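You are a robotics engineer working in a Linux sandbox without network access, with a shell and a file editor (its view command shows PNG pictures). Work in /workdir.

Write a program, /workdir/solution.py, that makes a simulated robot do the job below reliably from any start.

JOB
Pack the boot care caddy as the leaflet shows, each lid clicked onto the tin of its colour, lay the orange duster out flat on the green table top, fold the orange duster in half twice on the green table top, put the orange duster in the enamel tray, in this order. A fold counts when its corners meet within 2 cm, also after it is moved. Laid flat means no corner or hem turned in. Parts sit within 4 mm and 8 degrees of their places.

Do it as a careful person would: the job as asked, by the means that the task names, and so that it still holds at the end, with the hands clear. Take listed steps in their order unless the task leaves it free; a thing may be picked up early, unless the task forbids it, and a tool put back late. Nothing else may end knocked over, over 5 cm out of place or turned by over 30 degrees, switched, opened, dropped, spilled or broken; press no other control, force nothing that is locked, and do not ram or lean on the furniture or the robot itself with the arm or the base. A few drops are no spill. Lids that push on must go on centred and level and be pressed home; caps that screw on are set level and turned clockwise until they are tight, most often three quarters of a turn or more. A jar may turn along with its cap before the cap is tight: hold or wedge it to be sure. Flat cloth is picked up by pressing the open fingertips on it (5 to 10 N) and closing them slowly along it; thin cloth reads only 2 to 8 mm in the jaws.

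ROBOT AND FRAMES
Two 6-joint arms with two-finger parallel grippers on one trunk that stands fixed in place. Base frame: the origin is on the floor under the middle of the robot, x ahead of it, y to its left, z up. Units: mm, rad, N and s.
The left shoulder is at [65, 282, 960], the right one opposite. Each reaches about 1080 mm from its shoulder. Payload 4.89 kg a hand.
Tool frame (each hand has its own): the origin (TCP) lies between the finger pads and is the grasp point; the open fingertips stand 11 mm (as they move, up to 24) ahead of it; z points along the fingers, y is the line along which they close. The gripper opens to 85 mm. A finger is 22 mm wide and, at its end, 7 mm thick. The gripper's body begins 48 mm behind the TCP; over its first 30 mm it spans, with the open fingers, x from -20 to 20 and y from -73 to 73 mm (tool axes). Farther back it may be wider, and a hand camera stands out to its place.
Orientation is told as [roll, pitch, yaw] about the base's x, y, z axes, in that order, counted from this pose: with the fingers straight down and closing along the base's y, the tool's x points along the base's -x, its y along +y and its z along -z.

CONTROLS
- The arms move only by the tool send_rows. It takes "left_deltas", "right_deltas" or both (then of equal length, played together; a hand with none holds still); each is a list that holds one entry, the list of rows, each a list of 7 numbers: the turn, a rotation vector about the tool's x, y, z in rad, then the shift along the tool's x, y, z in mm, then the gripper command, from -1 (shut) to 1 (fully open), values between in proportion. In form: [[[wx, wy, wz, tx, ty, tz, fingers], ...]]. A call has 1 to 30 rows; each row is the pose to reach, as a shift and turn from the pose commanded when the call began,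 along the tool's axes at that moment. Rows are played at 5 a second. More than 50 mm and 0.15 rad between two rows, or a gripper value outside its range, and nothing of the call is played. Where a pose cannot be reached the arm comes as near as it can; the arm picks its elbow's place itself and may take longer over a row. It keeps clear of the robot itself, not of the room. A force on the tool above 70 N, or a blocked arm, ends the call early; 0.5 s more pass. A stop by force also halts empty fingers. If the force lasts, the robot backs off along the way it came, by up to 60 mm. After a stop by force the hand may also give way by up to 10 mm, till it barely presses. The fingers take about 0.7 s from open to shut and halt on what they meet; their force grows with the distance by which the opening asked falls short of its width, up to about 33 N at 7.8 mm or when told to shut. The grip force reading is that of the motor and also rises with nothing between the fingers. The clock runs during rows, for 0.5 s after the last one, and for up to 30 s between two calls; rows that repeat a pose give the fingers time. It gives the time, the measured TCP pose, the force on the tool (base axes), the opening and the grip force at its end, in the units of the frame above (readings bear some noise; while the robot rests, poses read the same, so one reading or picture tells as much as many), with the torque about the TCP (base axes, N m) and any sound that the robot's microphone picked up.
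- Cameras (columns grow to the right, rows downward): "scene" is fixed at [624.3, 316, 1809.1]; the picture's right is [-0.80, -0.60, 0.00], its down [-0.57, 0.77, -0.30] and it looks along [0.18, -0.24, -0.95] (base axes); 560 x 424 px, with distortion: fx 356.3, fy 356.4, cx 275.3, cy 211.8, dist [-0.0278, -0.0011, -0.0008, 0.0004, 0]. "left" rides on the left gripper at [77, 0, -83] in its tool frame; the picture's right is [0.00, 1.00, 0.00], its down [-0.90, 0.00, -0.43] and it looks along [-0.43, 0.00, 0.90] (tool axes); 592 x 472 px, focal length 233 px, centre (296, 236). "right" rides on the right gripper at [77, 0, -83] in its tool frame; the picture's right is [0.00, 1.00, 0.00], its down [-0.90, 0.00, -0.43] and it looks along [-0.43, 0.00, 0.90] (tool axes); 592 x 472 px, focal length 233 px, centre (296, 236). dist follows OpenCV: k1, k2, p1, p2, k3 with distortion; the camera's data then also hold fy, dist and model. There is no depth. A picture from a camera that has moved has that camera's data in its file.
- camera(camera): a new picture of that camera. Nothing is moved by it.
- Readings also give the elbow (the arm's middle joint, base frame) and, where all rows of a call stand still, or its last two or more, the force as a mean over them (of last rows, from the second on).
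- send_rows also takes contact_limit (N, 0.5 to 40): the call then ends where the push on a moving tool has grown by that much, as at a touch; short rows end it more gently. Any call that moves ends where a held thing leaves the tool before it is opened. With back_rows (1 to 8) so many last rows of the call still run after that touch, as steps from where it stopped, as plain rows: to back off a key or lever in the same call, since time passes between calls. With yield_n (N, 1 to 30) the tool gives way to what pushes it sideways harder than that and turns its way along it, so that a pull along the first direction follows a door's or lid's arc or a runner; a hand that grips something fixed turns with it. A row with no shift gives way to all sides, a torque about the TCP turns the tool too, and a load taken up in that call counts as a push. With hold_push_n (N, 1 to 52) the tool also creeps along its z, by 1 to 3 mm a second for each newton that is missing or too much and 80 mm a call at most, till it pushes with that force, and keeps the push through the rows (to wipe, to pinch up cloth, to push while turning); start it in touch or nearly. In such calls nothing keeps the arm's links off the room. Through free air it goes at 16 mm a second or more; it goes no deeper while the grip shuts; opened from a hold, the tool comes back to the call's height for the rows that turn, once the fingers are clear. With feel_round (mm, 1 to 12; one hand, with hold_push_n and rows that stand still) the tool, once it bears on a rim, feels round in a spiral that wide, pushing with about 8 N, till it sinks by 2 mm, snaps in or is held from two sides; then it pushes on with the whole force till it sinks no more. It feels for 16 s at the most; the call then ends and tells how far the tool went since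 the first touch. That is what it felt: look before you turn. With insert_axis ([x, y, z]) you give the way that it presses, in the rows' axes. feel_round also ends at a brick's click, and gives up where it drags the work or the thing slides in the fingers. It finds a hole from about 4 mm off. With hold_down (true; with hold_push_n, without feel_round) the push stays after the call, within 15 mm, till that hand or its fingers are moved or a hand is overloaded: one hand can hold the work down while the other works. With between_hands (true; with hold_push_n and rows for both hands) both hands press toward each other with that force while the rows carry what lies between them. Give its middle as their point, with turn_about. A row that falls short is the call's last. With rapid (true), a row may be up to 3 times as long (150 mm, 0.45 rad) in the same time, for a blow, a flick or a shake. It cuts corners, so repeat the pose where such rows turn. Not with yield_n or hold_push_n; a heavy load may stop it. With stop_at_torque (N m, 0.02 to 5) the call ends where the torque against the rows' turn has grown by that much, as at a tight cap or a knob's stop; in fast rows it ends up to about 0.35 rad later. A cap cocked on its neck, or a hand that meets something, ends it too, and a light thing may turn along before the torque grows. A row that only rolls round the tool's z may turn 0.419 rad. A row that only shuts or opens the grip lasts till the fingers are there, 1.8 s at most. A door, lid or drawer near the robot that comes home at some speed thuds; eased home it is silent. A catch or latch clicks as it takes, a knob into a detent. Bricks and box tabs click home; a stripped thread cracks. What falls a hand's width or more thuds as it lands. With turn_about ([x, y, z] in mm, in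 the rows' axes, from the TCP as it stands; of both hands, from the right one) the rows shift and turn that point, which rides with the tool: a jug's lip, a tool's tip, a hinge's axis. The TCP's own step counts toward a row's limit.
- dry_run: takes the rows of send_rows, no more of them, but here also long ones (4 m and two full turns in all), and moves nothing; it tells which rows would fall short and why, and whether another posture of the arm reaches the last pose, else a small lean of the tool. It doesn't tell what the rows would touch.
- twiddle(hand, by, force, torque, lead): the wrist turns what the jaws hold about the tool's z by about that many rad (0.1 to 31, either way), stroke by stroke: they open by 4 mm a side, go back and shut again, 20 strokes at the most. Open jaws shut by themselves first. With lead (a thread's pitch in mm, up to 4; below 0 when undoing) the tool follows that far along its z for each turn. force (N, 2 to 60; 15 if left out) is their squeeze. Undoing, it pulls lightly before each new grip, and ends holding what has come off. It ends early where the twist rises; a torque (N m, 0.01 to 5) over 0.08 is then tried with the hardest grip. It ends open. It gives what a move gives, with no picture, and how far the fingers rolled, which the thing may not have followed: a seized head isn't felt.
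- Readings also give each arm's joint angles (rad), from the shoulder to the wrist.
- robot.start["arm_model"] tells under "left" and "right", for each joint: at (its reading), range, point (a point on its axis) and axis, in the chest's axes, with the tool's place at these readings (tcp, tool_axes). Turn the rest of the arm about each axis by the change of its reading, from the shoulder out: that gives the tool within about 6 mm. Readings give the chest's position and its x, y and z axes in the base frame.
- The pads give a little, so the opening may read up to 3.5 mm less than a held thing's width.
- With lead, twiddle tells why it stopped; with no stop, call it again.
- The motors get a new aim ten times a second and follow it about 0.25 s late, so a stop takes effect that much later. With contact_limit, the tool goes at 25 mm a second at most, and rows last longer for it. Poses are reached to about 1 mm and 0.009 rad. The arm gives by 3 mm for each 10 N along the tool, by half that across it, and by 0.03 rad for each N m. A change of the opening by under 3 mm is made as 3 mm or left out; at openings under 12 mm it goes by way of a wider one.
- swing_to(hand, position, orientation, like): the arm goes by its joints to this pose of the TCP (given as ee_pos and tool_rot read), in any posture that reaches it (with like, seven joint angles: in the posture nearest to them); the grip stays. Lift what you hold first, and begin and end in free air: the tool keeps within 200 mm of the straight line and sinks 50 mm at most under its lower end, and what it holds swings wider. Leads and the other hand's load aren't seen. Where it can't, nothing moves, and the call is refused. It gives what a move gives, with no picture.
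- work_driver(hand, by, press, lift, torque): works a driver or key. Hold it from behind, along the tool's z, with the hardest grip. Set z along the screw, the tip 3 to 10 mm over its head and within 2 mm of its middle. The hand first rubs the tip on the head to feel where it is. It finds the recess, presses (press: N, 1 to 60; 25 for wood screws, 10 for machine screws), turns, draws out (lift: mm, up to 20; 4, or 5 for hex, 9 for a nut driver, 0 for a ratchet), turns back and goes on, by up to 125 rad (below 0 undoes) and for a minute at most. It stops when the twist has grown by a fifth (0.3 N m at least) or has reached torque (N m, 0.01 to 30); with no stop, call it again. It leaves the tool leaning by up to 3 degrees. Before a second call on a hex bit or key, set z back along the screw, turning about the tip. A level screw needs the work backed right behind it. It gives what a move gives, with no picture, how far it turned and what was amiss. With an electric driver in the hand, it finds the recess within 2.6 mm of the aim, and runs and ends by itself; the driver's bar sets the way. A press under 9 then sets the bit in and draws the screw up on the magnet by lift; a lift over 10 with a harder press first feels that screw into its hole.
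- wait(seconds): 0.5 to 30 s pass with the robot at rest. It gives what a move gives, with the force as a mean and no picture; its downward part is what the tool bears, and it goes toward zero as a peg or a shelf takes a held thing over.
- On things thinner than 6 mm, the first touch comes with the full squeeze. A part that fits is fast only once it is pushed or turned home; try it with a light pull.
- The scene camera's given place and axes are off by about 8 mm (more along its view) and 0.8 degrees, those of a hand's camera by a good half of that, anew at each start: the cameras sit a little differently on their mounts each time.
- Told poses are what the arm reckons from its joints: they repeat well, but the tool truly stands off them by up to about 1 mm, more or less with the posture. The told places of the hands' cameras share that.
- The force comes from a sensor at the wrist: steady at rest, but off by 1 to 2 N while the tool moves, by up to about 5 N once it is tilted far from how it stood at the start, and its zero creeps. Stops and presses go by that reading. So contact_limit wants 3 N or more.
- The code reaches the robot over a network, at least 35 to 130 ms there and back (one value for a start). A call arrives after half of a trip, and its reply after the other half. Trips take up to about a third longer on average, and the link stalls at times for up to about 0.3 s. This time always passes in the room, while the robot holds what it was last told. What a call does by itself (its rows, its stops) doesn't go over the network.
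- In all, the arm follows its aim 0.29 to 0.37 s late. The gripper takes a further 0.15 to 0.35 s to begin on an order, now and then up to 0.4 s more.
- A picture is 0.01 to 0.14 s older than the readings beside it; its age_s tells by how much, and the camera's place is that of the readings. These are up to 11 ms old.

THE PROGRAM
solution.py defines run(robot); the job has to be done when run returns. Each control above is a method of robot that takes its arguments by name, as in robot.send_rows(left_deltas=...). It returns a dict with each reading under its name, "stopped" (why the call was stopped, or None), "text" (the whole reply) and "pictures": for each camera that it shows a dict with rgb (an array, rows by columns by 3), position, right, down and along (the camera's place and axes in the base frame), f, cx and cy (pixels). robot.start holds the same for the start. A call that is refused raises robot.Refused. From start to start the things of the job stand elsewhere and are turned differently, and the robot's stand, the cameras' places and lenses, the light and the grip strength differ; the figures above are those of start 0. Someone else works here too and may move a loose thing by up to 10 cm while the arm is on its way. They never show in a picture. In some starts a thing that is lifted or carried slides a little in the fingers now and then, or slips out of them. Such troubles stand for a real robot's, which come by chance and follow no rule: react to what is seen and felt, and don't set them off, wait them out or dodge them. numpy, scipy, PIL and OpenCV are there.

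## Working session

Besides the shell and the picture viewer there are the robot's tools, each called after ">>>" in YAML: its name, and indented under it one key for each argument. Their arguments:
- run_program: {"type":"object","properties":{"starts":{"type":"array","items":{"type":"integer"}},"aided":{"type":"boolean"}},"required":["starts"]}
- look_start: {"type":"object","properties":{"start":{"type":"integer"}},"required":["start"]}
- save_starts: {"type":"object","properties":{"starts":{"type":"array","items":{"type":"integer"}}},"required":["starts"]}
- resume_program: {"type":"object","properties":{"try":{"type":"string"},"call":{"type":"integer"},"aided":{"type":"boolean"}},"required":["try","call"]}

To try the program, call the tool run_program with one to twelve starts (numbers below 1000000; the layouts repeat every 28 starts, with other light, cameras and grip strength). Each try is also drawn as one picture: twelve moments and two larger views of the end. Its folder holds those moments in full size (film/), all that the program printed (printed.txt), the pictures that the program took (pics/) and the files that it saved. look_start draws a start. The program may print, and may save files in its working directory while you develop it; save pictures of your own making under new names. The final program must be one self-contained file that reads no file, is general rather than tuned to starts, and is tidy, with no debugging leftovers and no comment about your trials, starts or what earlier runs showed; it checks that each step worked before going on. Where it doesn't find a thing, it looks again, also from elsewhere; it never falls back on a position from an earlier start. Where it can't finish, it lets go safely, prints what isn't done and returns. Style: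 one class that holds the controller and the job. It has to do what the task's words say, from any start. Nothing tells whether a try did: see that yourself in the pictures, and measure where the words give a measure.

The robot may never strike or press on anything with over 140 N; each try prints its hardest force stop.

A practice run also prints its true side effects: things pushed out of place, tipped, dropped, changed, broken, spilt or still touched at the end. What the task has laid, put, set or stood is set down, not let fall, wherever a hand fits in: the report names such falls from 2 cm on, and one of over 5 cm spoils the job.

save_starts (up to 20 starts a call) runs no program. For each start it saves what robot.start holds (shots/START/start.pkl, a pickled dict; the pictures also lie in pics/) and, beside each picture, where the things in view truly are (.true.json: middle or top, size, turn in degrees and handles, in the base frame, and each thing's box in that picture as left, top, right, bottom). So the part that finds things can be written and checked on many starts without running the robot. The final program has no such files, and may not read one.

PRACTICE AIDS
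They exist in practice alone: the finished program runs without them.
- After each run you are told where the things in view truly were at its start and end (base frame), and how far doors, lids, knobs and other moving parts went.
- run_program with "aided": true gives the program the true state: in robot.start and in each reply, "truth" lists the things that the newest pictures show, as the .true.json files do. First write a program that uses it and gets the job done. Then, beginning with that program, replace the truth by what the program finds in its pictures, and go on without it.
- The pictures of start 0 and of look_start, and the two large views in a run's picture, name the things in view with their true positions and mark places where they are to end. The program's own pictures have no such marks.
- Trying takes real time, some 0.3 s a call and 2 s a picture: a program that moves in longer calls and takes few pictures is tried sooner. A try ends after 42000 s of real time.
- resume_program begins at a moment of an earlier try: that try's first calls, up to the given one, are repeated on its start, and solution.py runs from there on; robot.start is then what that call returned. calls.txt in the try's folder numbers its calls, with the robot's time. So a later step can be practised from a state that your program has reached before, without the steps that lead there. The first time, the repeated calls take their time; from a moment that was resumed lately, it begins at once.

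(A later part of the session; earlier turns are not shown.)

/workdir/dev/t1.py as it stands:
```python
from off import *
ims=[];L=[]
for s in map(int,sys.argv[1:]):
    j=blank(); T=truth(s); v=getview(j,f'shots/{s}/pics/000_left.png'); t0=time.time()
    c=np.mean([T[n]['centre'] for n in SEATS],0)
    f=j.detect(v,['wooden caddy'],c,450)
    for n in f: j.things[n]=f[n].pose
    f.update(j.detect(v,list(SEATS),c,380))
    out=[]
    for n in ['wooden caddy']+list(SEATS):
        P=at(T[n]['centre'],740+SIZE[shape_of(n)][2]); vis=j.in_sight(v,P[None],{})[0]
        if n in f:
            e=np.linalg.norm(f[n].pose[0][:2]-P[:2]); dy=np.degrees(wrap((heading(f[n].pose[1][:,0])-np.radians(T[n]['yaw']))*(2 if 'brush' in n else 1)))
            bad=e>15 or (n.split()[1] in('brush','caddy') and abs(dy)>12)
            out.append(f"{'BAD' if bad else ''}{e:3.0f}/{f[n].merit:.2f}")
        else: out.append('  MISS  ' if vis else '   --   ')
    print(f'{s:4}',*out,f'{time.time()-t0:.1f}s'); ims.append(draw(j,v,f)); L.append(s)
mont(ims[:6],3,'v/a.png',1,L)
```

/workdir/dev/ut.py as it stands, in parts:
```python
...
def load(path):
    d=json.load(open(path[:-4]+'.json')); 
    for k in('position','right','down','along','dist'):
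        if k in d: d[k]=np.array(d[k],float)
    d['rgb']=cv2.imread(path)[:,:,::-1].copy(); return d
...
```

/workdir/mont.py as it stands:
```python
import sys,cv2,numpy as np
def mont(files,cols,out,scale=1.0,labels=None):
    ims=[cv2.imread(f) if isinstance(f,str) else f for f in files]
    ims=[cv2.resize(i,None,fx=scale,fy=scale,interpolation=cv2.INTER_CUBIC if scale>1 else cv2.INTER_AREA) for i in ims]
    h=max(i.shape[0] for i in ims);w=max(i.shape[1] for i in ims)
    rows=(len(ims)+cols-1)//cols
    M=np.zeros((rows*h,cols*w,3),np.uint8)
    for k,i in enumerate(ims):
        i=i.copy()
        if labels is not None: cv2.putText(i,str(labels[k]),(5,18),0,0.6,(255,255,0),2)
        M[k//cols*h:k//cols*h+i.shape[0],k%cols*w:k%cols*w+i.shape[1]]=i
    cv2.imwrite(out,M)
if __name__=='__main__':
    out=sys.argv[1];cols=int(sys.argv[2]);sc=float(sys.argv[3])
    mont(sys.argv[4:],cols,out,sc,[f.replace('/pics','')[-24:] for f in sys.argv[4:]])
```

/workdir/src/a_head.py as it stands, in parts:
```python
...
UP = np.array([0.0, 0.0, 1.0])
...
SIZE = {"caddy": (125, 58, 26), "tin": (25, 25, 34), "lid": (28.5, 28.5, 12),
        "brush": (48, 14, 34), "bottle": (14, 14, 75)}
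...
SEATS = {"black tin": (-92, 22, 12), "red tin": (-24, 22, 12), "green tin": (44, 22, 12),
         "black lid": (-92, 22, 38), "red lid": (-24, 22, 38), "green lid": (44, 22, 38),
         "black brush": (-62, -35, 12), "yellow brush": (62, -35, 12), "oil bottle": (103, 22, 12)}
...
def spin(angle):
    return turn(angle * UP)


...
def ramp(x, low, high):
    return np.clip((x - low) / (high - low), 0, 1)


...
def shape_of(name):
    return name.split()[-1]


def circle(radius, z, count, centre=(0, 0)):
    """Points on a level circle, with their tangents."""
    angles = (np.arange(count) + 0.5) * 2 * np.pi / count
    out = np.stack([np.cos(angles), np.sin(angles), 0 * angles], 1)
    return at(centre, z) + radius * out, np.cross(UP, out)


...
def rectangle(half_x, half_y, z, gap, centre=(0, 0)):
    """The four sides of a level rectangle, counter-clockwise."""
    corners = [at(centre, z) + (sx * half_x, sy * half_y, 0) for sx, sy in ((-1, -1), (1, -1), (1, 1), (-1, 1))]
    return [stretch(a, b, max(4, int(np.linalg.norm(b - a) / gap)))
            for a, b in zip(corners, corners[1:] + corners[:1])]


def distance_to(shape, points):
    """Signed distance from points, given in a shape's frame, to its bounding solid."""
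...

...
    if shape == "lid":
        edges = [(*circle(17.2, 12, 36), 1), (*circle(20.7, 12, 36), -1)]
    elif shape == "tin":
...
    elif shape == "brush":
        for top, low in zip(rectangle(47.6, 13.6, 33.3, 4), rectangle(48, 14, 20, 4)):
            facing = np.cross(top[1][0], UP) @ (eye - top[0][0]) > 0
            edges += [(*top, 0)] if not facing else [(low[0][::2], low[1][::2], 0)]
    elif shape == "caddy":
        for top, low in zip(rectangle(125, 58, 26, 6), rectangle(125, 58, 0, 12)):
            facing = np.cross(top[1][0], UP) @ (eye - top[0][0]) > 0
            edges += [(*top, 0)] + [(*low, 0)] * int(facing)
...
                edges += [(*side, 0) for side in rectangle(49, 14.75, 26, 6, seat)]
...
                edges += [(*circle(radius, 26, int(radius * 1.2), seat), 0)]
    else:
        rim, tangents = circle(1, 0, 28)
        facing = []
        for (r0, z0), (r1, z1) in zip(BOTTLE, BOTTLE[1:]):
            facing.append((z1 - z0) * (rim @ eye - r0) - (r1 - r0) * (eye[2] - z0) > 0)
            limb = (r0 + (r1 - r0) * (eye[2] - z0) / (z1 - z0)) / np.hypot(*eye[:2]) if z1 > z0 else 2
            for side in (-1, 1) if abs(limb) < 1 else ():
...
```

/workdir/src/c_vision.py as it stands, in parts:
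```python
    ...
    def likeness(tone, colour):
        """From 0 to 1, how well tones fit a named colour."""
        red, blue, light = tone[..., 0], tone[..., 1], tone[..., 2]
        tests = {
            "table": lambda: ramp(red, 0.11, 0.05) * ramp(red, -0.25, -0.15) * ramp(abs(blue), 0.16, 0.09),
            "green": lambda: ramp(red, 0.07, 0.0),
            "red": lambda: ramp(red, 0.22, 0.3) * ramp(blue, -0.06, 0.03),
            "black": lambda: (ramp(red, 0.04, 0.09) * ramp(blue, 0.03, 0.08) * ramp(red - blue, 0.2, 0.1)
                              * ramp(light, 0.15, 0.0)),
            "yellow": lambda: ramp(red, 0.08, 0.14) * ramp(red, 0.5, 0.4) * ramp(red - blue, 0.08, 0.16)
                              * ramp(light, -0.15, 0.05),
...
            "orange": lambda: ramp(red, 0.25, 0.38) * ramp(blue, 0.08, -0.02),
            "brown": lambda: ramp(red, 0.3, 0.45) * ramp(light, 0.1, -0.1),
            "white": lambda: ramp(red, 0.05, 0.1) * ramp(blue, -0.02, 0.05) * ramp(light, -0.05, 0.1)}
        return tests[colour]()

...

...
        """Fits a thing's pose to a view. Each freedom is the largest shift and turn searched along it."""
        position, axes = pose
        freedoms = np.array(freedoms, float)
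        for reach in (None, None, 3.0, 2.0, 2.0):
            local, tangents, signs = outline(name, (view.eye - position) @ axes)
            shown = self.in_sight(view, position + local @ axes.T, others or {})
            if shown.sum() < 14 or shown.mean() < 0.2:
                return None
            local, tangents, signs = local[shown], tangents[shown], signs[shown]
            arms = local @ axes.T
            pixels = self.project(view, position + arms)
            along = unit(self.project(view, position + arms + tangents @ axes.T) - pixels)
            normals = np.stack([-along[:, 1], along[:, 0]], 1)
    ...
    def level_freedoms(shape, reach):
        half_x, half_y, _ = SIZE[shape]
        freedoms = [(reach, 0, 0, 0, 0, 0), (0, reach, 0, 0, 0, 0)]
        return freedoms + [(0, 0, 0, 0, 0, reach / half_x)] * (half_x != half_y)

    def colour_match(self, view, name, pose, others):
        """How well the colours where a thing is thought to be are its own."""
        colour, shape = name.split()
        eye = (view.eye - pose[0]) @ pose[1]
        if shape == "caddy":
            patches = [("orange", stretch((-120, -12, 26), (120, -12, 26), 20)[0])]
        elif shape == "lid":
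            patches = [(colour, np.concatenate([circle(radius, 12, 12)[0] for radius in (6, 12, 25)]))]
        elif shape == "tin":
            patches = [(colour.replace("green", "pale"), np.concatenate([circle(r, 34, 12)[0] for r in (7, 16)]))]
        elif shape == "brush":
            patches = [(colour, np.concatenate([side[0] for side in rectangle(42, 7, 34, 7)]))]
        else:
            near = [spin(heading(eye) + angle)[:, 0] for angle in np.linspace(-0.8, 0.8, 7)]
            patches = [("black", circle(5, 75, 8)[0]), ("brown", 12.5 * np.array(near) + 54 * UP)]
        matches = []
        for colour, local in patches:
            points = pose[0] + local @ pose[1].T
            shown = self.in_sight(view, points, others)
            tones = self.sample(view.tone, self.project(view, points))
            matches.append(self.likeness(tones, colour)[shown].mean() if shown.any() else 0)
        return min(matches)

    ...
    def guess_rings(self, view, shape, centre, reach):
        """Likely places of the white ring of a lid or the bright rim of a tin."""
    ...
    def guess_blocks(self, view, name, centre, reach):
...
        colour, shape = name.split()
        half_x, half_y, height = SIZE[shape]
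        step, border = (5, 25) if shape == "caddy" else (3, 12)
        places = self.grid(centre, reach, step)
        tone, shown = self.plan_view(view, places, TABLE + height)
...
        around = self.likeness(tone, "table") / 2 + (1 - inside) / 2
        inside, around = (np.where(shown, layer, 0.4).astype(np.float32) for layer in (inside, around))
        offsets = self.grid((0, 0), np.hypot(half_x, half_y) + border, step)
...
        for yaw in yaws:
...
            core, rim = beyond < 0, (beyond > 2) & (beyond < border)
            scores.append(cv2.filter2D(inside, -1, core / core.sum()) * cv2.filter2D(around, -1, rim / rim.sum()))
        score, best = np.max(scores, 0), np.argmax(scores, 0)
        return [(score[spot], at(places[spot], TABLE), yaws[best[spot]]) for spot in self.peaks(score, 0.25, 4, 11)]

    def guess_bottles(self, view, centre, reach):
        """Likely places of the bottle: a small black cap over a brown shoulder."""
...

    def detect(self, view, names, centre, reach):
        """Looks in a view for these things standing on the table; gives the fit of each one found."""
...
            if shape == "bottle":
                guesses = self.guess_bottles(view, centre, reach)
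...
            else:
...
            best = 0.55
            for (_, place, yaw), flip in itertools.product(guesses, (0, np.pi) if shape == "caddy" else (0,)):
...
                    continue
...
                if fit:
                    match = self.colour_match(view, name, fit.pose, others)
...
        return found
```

View /workdir/v/a.png

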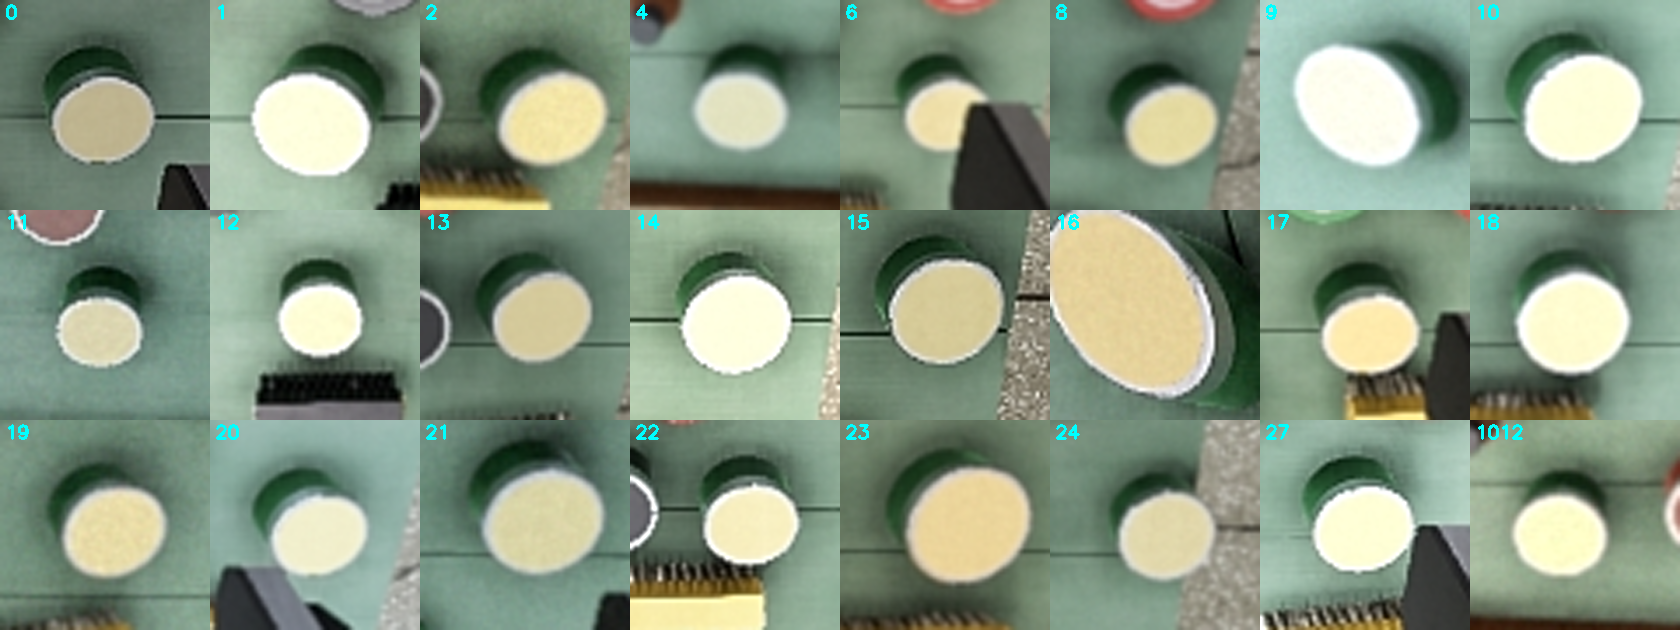

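```bash
cd /workdir; python3 - <<'EOF'
import re
p='src/a_head.py'; s=open(p).read()
s=s.replace('''def outline(shape, eye):
    """Edges of a shape as seen from eye: points, tangents and whether they brighten outward."""
    edges = []
''','''def outline(name, eye):
    """Edges of a thing as seen from eye: points, tangents and whether they brighten outward."""
    shape, edges = shape_of(name), []
''')
s=s.replace('''        points, tangents = circle(25, 34, 40)
        far = np.sum(np.cross(tangents, UP) * (eye - points), 1) < 0
        edges = [(*circle(22.5, 34, 48), 1), (points[far], tangents[far], -1)]
''','''        edges = [(*circle(25, 34, 48), -1)] + [(*circle(22.5, 34, 48), 1)] * (name != "green tin")
''')
s=s.replace('''        for name, seat in SEATS.items():
            if shape_of(name) == "brush":
                edges += [(*side, 0) for side in rectangle(49, 14.75, 26, 6, seat)]
            elif shape_of(name) != "lid":
                radius = SIZE[shape_of(name)][0] + 0.75''','''        for part, seat in SEATS.items():
            if shape_of(part) == "brush":
                edges += [(*side, 0) for side in rectangle(49, 14.75, 26, 6, seat)]
            elif shape_of(part) != "lid":
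                radius = SIZE[shape_of(part)][0] + 0.75''')
open(p,'w').write(s)
p='src/c_vision.py'; s=open(p).read()
s=s.replace('''    def fit(self, view, shape, pose, freedoms, others=None):
        """Fits a shape's pose''','''    def fit(self, view, name, pose, freedoms, others=None):
        """Fits a thing's pose''').replace("outline(shape, (view.eye","outline(name, (view.eye")
s=s.replace('''            "orange": lambda''','''            "pale": lambda: ramp(red, 0.04, 0.09) * ramp(red, 0.42, 0.32) * ramp(light, 0.02, 0.12),
            "orange": lambda''')
s=s.replace('colour.replace("green", "yellow")','colour.replace("green", "pale")')
s=s.replace('''        inside = self.likeness(tone, "orange" if shape == "caddy" else colour)''','''        inside = self.likeness(tone, {"wooden": "orange", "green": "pale"}.get(colour, colour))''')
s=s.replace('''        yaws, scores = np.arange(0, np.pi, np.pi / 24), []
        for yaw in yaws:
            beyond = (abs(offsets @ spin(yaw)[:2, :2]) - (half_x, half_y)).max(-1)
''','''        offsets = np.dstack([offsets, np.full(offsets.shape[:2], height / 2)])
        yaws, scores = np.arange(0, np.pi, np.pi / (1 if half_x == half_y else 24)), []
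        for yaw in yaws:
            beyond = distance_to(shape, offsets @ spin(yaw))
''')
s=s.replace('"""Likely places and headings of the caddy or a brush, by the colour of its top."""','"""Likely places and headings of a thing whose top is all of one colour."""')
a=s.index('    def detect(')
s=s[:a]+'''    def detect(self, view, names, centre, reach):
        """Looks in a view for these things standing on the table; gives the fit of each one found."""
        found, rings = {}, {}
        for name in sorted(names, key=lambda name: ("caddy", "lid", "tin", "brush", "bottle").index(shape_of(name))):
            shape = shape_of(name)
            others = {other: pose for other, pose in self.things.items() if other not in names}
            others.update({other: fit.pose for other, fit in found.items()})
            if shape == "bottle":
                guesses = self.guess_bottles(view, centre, reach)
            elif shape in ("caddy", "brush") or name == "green tin":
                guesses = self.guess_blocks(view, name, centre, reach)
            else:
                guesses = rings[shape] = rings.get(shape) or self.guess_rings(view, shape, centre, reach)
            best = 0.55
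            for (_, place, yaw), flip in itertools.product(guesses, (0, np.pi) if shape == "caddy" else (0,)):
                pose = (place, spin(yaw + flip))
                if shape != "caddy" and (self.colour_match(view, name, pose, others) < 0.1 * (shape != "bottle") or any(
                        distance_to(shape_of(other), (place + 6 * UP - position) @ axes) < 5
                        for other, (position, axes) in others.items())):
                    continue
                freedoms = self.level_freedoms(shape, {"caddy": 16, "brush": 10, "bottle": 8}.get(shape, 4))
                fit = self.fit(view, name, pose, freedoms, others)
                if fit:
                    match = self.colour_match(view, name, fit.pose, others)
                    fit.merit = fit.support * min(1, match + 0.3) * min(1, fit.shown + 0.5)
                    if match > 0.35 and fit.merit > best:
                        best, found[name] = fit.merit, fit
        return found

'''
open(p,'w').write(s)
EOF
python3 dev/t1.py $(seq 0 28) 44 1012; python3 dev/t1.py 5 14 20 21 25 27 >/dev/null
```

```text
   0   3/1.00   2/0.96   2/0.90   4/1.00   1/0.98   5/0.99   3/0.99   6/1.00   4/0.96    --    1.1s
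   1   3/0.98   4/0.92   5/0.88   4/1.00   5/0.94   5/0.98   5/0.90   4/0.74   4/0.96    --    0.9s
   2   MISS     7/0.73   5/0.74 BAD491/0.69   3/0.99  10/0.99   4/0.99    --       --      4/0.75 0.9s
   3   2/0.97   2/0.79   2/0.86    --      2/0.95   0/0.99   1/0.99   MISS      --       --    1.0s
   4   6/0.90   MISS     1/0.56   5/1.00   3/0.71   1/0.68   1/0.74  15/0.69   6/0.99   3/0.74 1.0s
   5   MISS    13/0.68 BAD 19/0.74  12/0.96   9/0.77   8/0.76   7/0.79 BAD 22/0.71 BAD 17/0.84    --    0.9s
   6   5/0.90   3/0.65    --    BAD285/0.71   4/0.87   3/0.87   3/0.91  10/0.77   4/1.00   5/0.90 1.0s
   7   9/0.96   7/0.67    --       --      7/0.69   6/0.75   7/0.81    --       --      MISS   0.9s
   8  13/0.72   6/0.73   7/0.63   7/0.91   5/0.94   7/0.91   5/0.93   4/0.71    --       --    0.8s
   9   8/0.92   5/0.67   4/0.66   3/1.00   3/0.76   6/0.73   4/0.75  10/0.67   7/0.96   4/0.77 0.9s
  10   4/0.98   2/0.87   3/0.91   3/1.00   1/0.87   1/0.97   1/0.96   6/0.72   3/0.96   1/0.71 0.8s
  11   9/0.84    --      4/0.96   5/1.00   3/1.00   3/1.00   2/1.00   3/0.72    --     10/0.93 1.0s
  12   4/0.96   4/0.79   2/0.77   4/1.00   3/0.97   3/0.90   2/0.95   6/0.79    --      2/0.85 0.9s
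  13   2/0.96   4/0.88   6/0.87   5/0.99   7/1.00   7/0.99    --      6/0.89    --      6/0.92 0.9s
  14 BAD  4/0.65   1/0.86   3/0.82   2/1.00   3/0.93   3/0.94   5/0.95   8/0.71   3/0.93   4/0.84 0.8s
  15   9/0.91   5/0.90   3/0.95   8/0.98   2/0.98   5/0.94   3/0.96   6/0.86   8/0.97   0/0.78 0.8s
  16   2/1.00   3/1.00    --      2/0.98   3/1.00   3/0.88   3/1.00   5/0.85   2/0.96   2/0.90 0.9s
  17   3/0.96   4/0.84    --      4/1.00   5/0.89   5/0.96   5/0.97   3/0.74    --       --    0.9s
  18   4/0.89   9/0.84   4/0.88   3/0.99   5/0.98   3/0.98   4/0.99    --      3/0.98   6/0.92 0.9s
  19  12/0.69   5/0.72    --      3/0.99   4/0.97   2/0.98   4/0.98   7/0.84   4/1.00   5/0.73 0.9s
  20   2/0.94   2/0.83   3/0.78   4/1.00   2/0.96   2/0.91   2/0.98   4/0.78 BAD213/0.76   2/0.88 0.9s
  21   9/0.95   9/0.86  12/0.89   8/1.00  10/0.95   9/0.98   7/0.92   9/0.88    --       --    0.9s
  22  10/0.97  10/0.97   9/0.95  10/1.00  10/1.00  11/1.00  10/0.99  10/0.85  11/1.00    --    0.9s
  23   6/0.97   6/0.97   6/0.89   6/1.00   4/0.98   7/1.00   6/1.00   5/0.79   7/0.92   3/0.85 0.9s
  24   6/0.90   4/0.81   7/0.75   3/0.96   2/0.99   1/0.97   1/0.99   MISS     4/0.87    --    0.9s
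  25   7/0.98    --      6/0.87   6/1.00   3/0.98   4/0.99   6/0.99   8/0.70    --       --    0.9s
  26   2/0.86    --      2/0.96    --      3/1.00    --      4/0.97   1/0.74   4/0.88    --    0.8s
  27   7/0.83   3/0.90   6/0.94   8/1.00   4/0.99   6/0.95   5/0.96 BAD 10/0.78   MISS      --    0.9s
  28   1/0.98   1/0.99   5/0.99   1/1.00   3/1.00   1/1.00   1/1.00    --      1/0.99    --    1.1s
  44   3/0.60   9/0.89  12/0.61  11/0.74  11/0.98    --      8/1.00   7/0.78   9/0.79    --    0.9s
1012  10/0.95  12/0.61  11/0.70  10/1.00  10/0.91  12/0.80  10/0.88   8/0.61    --     10/0.73 0.9s
```

View /workdir/v/a.png

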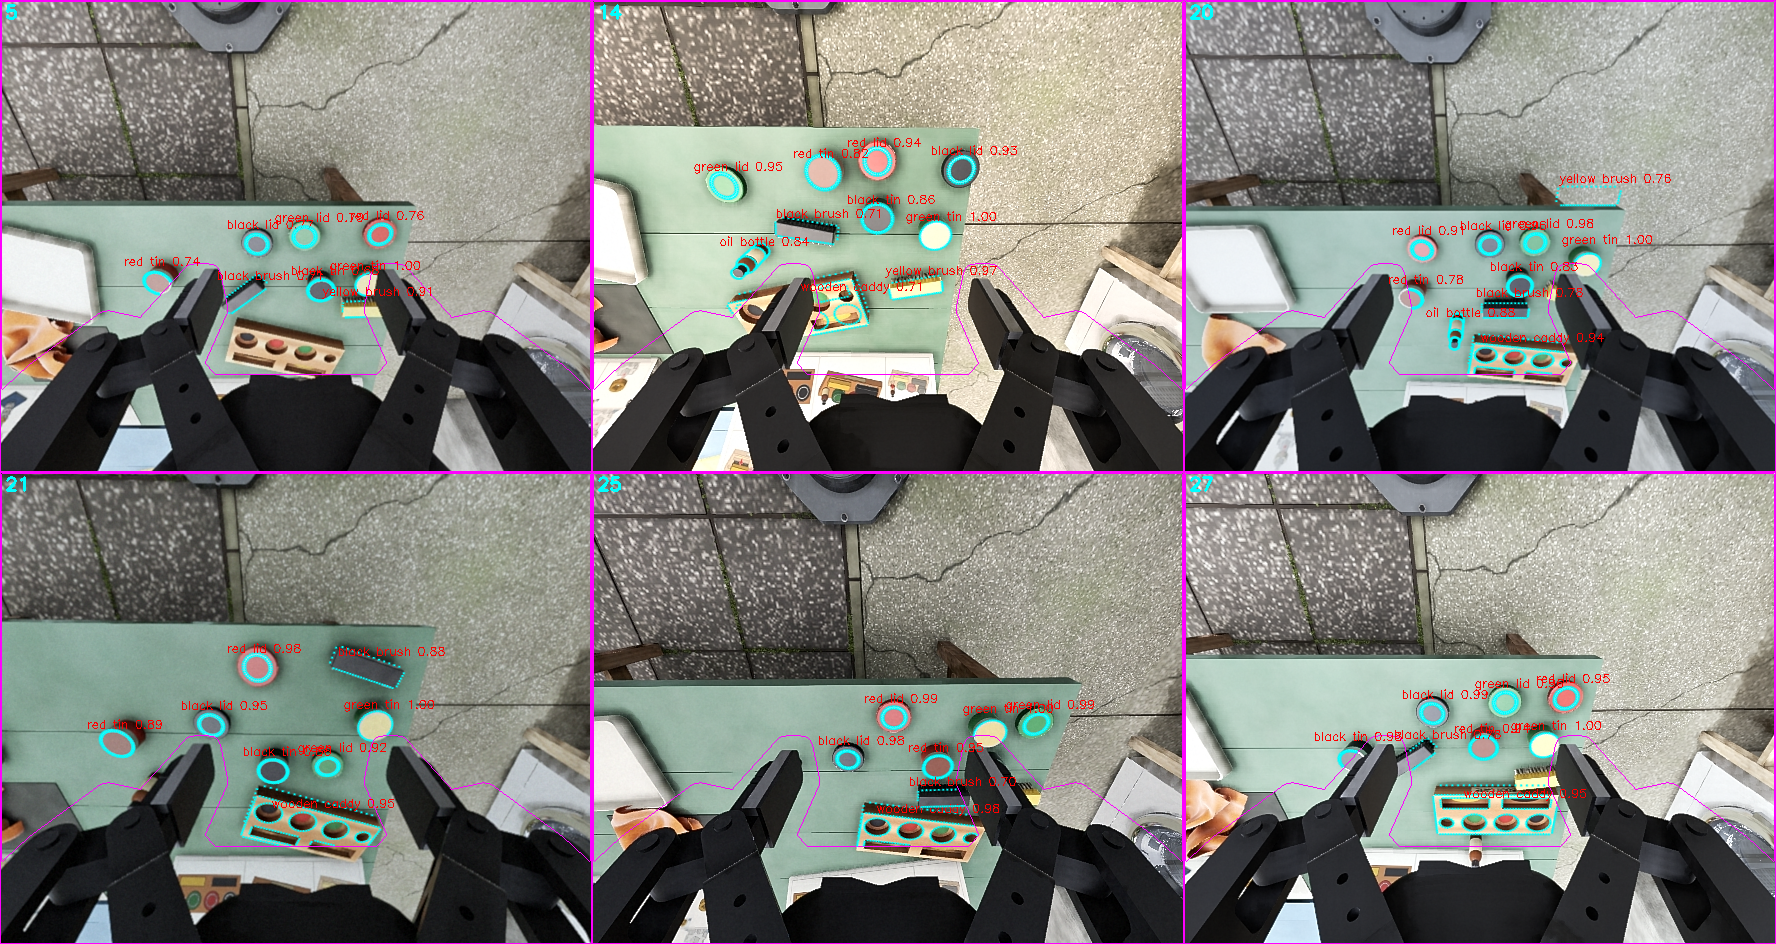

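```bash
cd /workdir; python3 - <<'EOF'
import pickle,numpy as np
np.set_printoptions(precision=2,suppress=True,linewidth=200)
for s in (0,5,16,26,44,1012):
    st=pickle.load(open(f'shots/{s}/start.pkl','rb'))
    print(s,st['left_ee_pos'],st['left_tool_rot'],st['right_ee_pos'],st['right_tool_rot'],st['chest position'] if 'chest position' in st else '')
print(st.keys()); print(st['arm_model']['left'])
EOF
python3 mont.py v/a.png 3 1.0 shots/16/pics/000_scene.png shots/26/pics/000_scene.png shots/44/pics/000_scene.png shots/16/pics/000_right.png shots/26/pics/000_right.png shots/26/pics/000_left.png; grep -v "^ *truth\|^ left t" runs/006_start15/printed.txt | cut -c1-400 | sed -n 1,60p
```

```text
0 [605.9, 304.0, 1025.0] [0.0, 0.0, -0.002] [569.3, -183.1, 1081.6] [0.002, -0.002, 0.0] [0.1, -0.1, 960.0]
5 [539.9, 245.4, 1029.0] [0.0, 0.0, 0.0] [547.6, -241.0, 1087.6] [0.0, 0.0, 0.0] [-0.0, -0.0, 960.0]
16 [499.1, 488.8, 1005.7] [0.0, 0.0, 0.0] [559.4, 31.8, 1054.6] [0.002, 0.0, 0.0] [0.1, -0.1, 960.1]
26 [534.7, 565.9, 1005.0] [0.0, 0.0, 0.0] [559.9, 22.4, 1056.7] [0.002, 0.0, 0.0] [-0.1, -0.1, 959.8]
44 [485.9, 535.5, 1021.9] [0.0, 0.0, 0.0] [560.2, -9.6, 1074.5] [0.002, 0.0, 0.0] [-0.0, -0.0, 960.0]
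1012 [612.7, 196.6, 1064.8] [0.0, 0.0, 0.0] [563.4, -322.3, 1051.8] [0.0, 0.0, 0.0] [0.1, -0.0, 960.1]
dict_keys(['stopped', 'text', 'time_s', 'left_ee_pos', 'left_tool_rot', 'left_contact_force', 'left_moment', 'left_width', 'left_grasp_force', 'left_joint angles', 'left_elbow', 'right_ee_pos', 'right_tool_rot', 'right_contact_force', 'right_moment', 'right_width', 'right_grasp_force', 'right_joint angles', 'right_elbow', 'chest position', 'chest axes', 'pictures', 'arm_model'])
{'at': [0.15708, 0.22427, 0.00017, 1.51966, 1.74428, 1.57045, 0.15708], 'range': [[-2.96706, 2.96706], [-1.65806, 1.95477], [0.0, 0.0], [0.03491, 2.86234], [-1.15192, 4.76475], [-2.96706, 2.96706], [-3.05433, 3.05433]], 'point': [[60.0, 420.0, 0.0], [38.4, 283.7, 0.0], [38.4, 283.7, 0.0], [152.2, 398.3, 414.4], [533.6, 337.9, 346.8], [513.8, 212.5, 346.8], [612.6, 196.8, 246.9]], 'axis': [[0.0, 0.0, -1.0], [0.1564, 0.9877, 0.0], [0.0, 0.0, 0.0], [0.1564, 0.9877, 0.0], [-0.1564, -0.9877, 0.0], [0.9877, -0.1564, 0.0003], [-0.0003, 0.0004, 1.0]], 'slides': [False, False, False, False, False, False, False], 'tcp': [612.6, 196.7, 104.8], 'tool_axes': [[-1.0, -0.0001, -0.0003], [-0.0001, 1.0, -0.0004], [0.0003, -0.0004, -1.0]]}
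STOP stopped in row 2 (left hand): the force on the tool changed by as much as was asked; the commanded pose now lies on the row's line, as far along as the tool got
touch left t 6.2 [659.9, 20.4, 751.7] [0.0, 0.0, 0.0] err [0. 0. 0.] F [0.4, 0.1, 1.6] w 85.2 gf 0.4 q [0.4, 0.822, 0.0, 1.461, 2.283, 1.571, 0.4]
 []
   w 85 model 11.027264063762559
STOP stopped in row 2 (left hand): the force on the tool changed by as much as was asked; the commanded pose now lies on the row's line, as far along as the tool got
touch left t 12.1 [660.0, 19.7, 760.2] [-0.002, 0.0, -0.002] err [0. 0. 0.] F [-0.1, -0.4, 2.3] w 57.2 gf 0.1 q [0.401, 0.808, 0.0, 1.457, 2.267, 1.571, 0.4]
 []
   w 57 model 20.0302416709185
STOP stopped in row 2 (left hand): the force on the tool changed by as much as was asked; the commanded pose now lies on the row's line, as far along as the tool got
touch left t 17.4 [660.2, 19.8, 764.4] [-0.002, 0.0, 0.0] err [0. 0. 0.] F [-0.1, -0.1, 1.1] w 28.4 gf 0.1 q [0.401, 0.803, 0.0, 1.456, 2.26, 1.571, 0.4]
 []
   w 28 model 24.384989117881155
STOP stopped in row 2 (left hand): the force on the tool changed by as much as was asked; the commanded pose now lies on the row's line, as far along as the tool got
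touch left t 22.6 [660.4, 20.5, 764.7] [0.007, 0.002, -0.002] err [0. 0. 0.] F [-0.6, -0.9, 1.2] w 0.0 gf 24.6 q [0.401, 0.805, 0.0, 1.45, 2.25, 1.576, 0.401]
 []
   w 0 model 24.88027826631356
touch left t 31.5 [740.9, 292.6, 783.1] [0.0, -0.003, -0.002] err [-1.1  0.6 -0.4] F [0.0, -0.1, 0.6] w 64.4 gf 0.0 q [-0.009, 0.721, 0.0, 1.555, 2.279, 1.571, -0.01]
 []
STOP stopped in row 2 (left hand): the force on the tool changed by as much as was asked; the commanded pose now lies on the row's line, as far along as the tool got
touch left t 43.1 [959.0, 380.0, 796.0] [-0.002, -0.005, -0.049] err [0. 0. 0.] F [-0.1, -0.1, 1.0] w 49.6 gf 33.8 q [-0.105, 1.237, 0.0, 0.492, 1.733, 1.569, -0.154]
 []
STOP None
feel left t 60.6 [958.3, 380.0, 796.0] [0.0, -0.01, -0.061] err [0. 0. 0.] F [3.3, -1.5, 7.3] w 49.6 gf 33.3 q [-0.106, 1.229, 0.0, 0.511, 1.749, 1.569, -0.166]
['time_s: 60.6', "left joints allow a turn about the tool's z of: [2.793, -3.142]", 'the left tool went since the first touch: [-0.6, 0.0, 0.0]']
{'name': 'boot care caddy', 'centre': [932.0, 289.0, 753.0], 'size': [250.0, 116.0, 26.0], 'yaw': -94.0, 'tilt': 0, 'foot_top_z': [740.0, 766.0]}
touch left t 71.9 [677.5, 104.9, 760.9] [0.0, 0.011, 0.011] err [ 1.5 -3.1 -1.1] F [-0.4, 0.1, 0.8] w 71.2 gf 0.1 q [0.276, 0.759, 0.0, 1.55, 2.299, 1.567, 0.286]
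 []
STOP stopped in row 2 (left hand): the force on the tool changed by as much as was asked; the commanded pose now lies on the row's line, as far along as the tool got
touch left t 84.2 [960.1, 380.3, 799.6] [0.0, 0.003, -0.04] err [0. 0. 0.] F [0.1, -0.2, 2.3] w 56.4 gf 33.5 q [-0.105, 1.25, 0.0, 0.456, 1.702, 1.573, -0.145]
 []
STOP None
feel left t 101.8 [959.5, 379.8, 799.8] [0.0, 0.002, -0.057] err [0. 0. 0.] F [0.6, -0.3, 9.1] w 56.4 gf 33.9 q [-0.105, 1.246, 0.0, 0.463, 1.707, 1.573, -0.161]
['time_s: 101.8', "left joints allow a turn about the tool's z of: [2.793, -3.142]", 'the left tool went since the first touch: [-0.4, -0.2, -0.1]']
{'name': 'boot care caddy', 'centre': [930.0, 289.0, 753.0], 'size': [250.0, 116.0, 26.0], 'yaw': -94.0, 'tilt': 0, 'foot_top_z': [740.0, 766.0]}
touch left t 112.9 [831.7, 342.5, 782.6] [-0.005, 0.002, -1.574] err [-0.3 -1.5 -3.8] F [-0.2, -0.1, 0.1] w 42.4 gf 0.1 q [-0.073, 0.888, 0.0, 1.225, 2.108, 1.573, -1.646]
 []
STOP stopped in row 2 (left hand): the force on the tool changed by as much as was asked; the commanded pose now lies on the row's line, as far along as the tool got
touch left t 123.8 [894.7, 228.7, 808.6] [-0.009, 0.0, -1.607] err [0. 0. 0.] F [-0.4, 0.6, 1.9] w 28.0 gf 34.0 q [0.068, 1.068, 0.0, 0.794, 1.855, 1.571, -1.539]
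 []
STOP stopped in row 5 (left hand): it sank and bears again, or is held from two sides; the commanded pose is now the measured one
feel left t 129.8 [890.9, 227.9, 794.3] [-0.007, 0.0, -1.607] err [0. 0. 0.] F [-0.3, 1.2, 1.5] w 28.0 gf 34.3 q [0.07, 1.072, 0.0, 0.829, 1.894, 1.571, -1.538]
['time_s: 129.8', "left joints allow a turn about the tool's z of: [1.396, -4.538]", 'the left tool went since the first touch: [-3.7, -0.7, -14.1]', 'stopped in row 5 (left hand): it sank and bears again, or is held from two sides; the commanded pose is now the measured one']
{'name': 'boot care caddy', 'centre': [930.0, 289.0, 753.0], 'size': [250.0, 116.0, 26.0], 'yaw': -94.0, 'tilt': 0, 'foot_top_z': [740.0, 766.0]}
touch left t 140.5 [646.8, -24.1, 799.1] [0.004, -0.004, -0.005] err [ 0.8 -0.1 -0.3] F [-0.2, 0.5, 0.2] w 42.0 gf 0.1 q [0.466, 0.782, 0.0, 1.386, 2.169, 1.576, 0.463]
 []
touch left t 154.4 [939.8, 178.2, 794.9] [-0.005, -0.003, -0.049] err [-9.8 -6.8 -0.5] F [0.6, 0.3, 0.5] w 0.0 gf 25.7 q [0.12, 1.312, 0.0, 0.339, 1.655, 1.566, 0.07]
 []
STOP None
feel left t 172.1 [943.6, 179.9, 790.8] [0.005, -0.004, -0.051] err [0. 0. 0.] F [-1.0, 4.8, 8.1] w 0.0 gf 25.3 q [0.12, 1.346, 0.0, 0.284, 1.632, 1.576, 0.07]
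['time_s: 172.1', "left joints allow a turn about the tool's z of: [3.142, -2.967]", 'the left tool went since the first touch: [3.8, 1.6, 0.0]']
{'name': 'boot care caddy', 'centre': [931.0, 290.0, 753.0], 'size': [250.0, 116.0, 26.0], 'yaw': -94.0, 'tilt': 0, 'foot_top_z': [740.0, 766.0]}
STOP stopped in row 1 (left hand): the force on the tool changed by as much as was asked; the commanded pose now lies on the row's line, as far along as the tool got
touch left t 181.9 [951.8, 243.0, 776.8] [-0.002, -0.005, -0.05] err [0. 0. 0.] F [-0.3, 0.4, 0.7] w 0.0 gf 27.4 q [0.047, 1.302, 0.0, 0.408, 1.716, 1.569, -0.003]
 []
touch left t 185.3 [916.9, 242.7, 781.0] [-0.002, -0.007, -0.051] err [ 0.1 -0.3  0.2] F [2.0, 0.1, 0.1] w 0.0 gf 27.2 q [0.049, 1.147, 0.0, 0.716, 1.869, 1.569, -0.002]
 []
```

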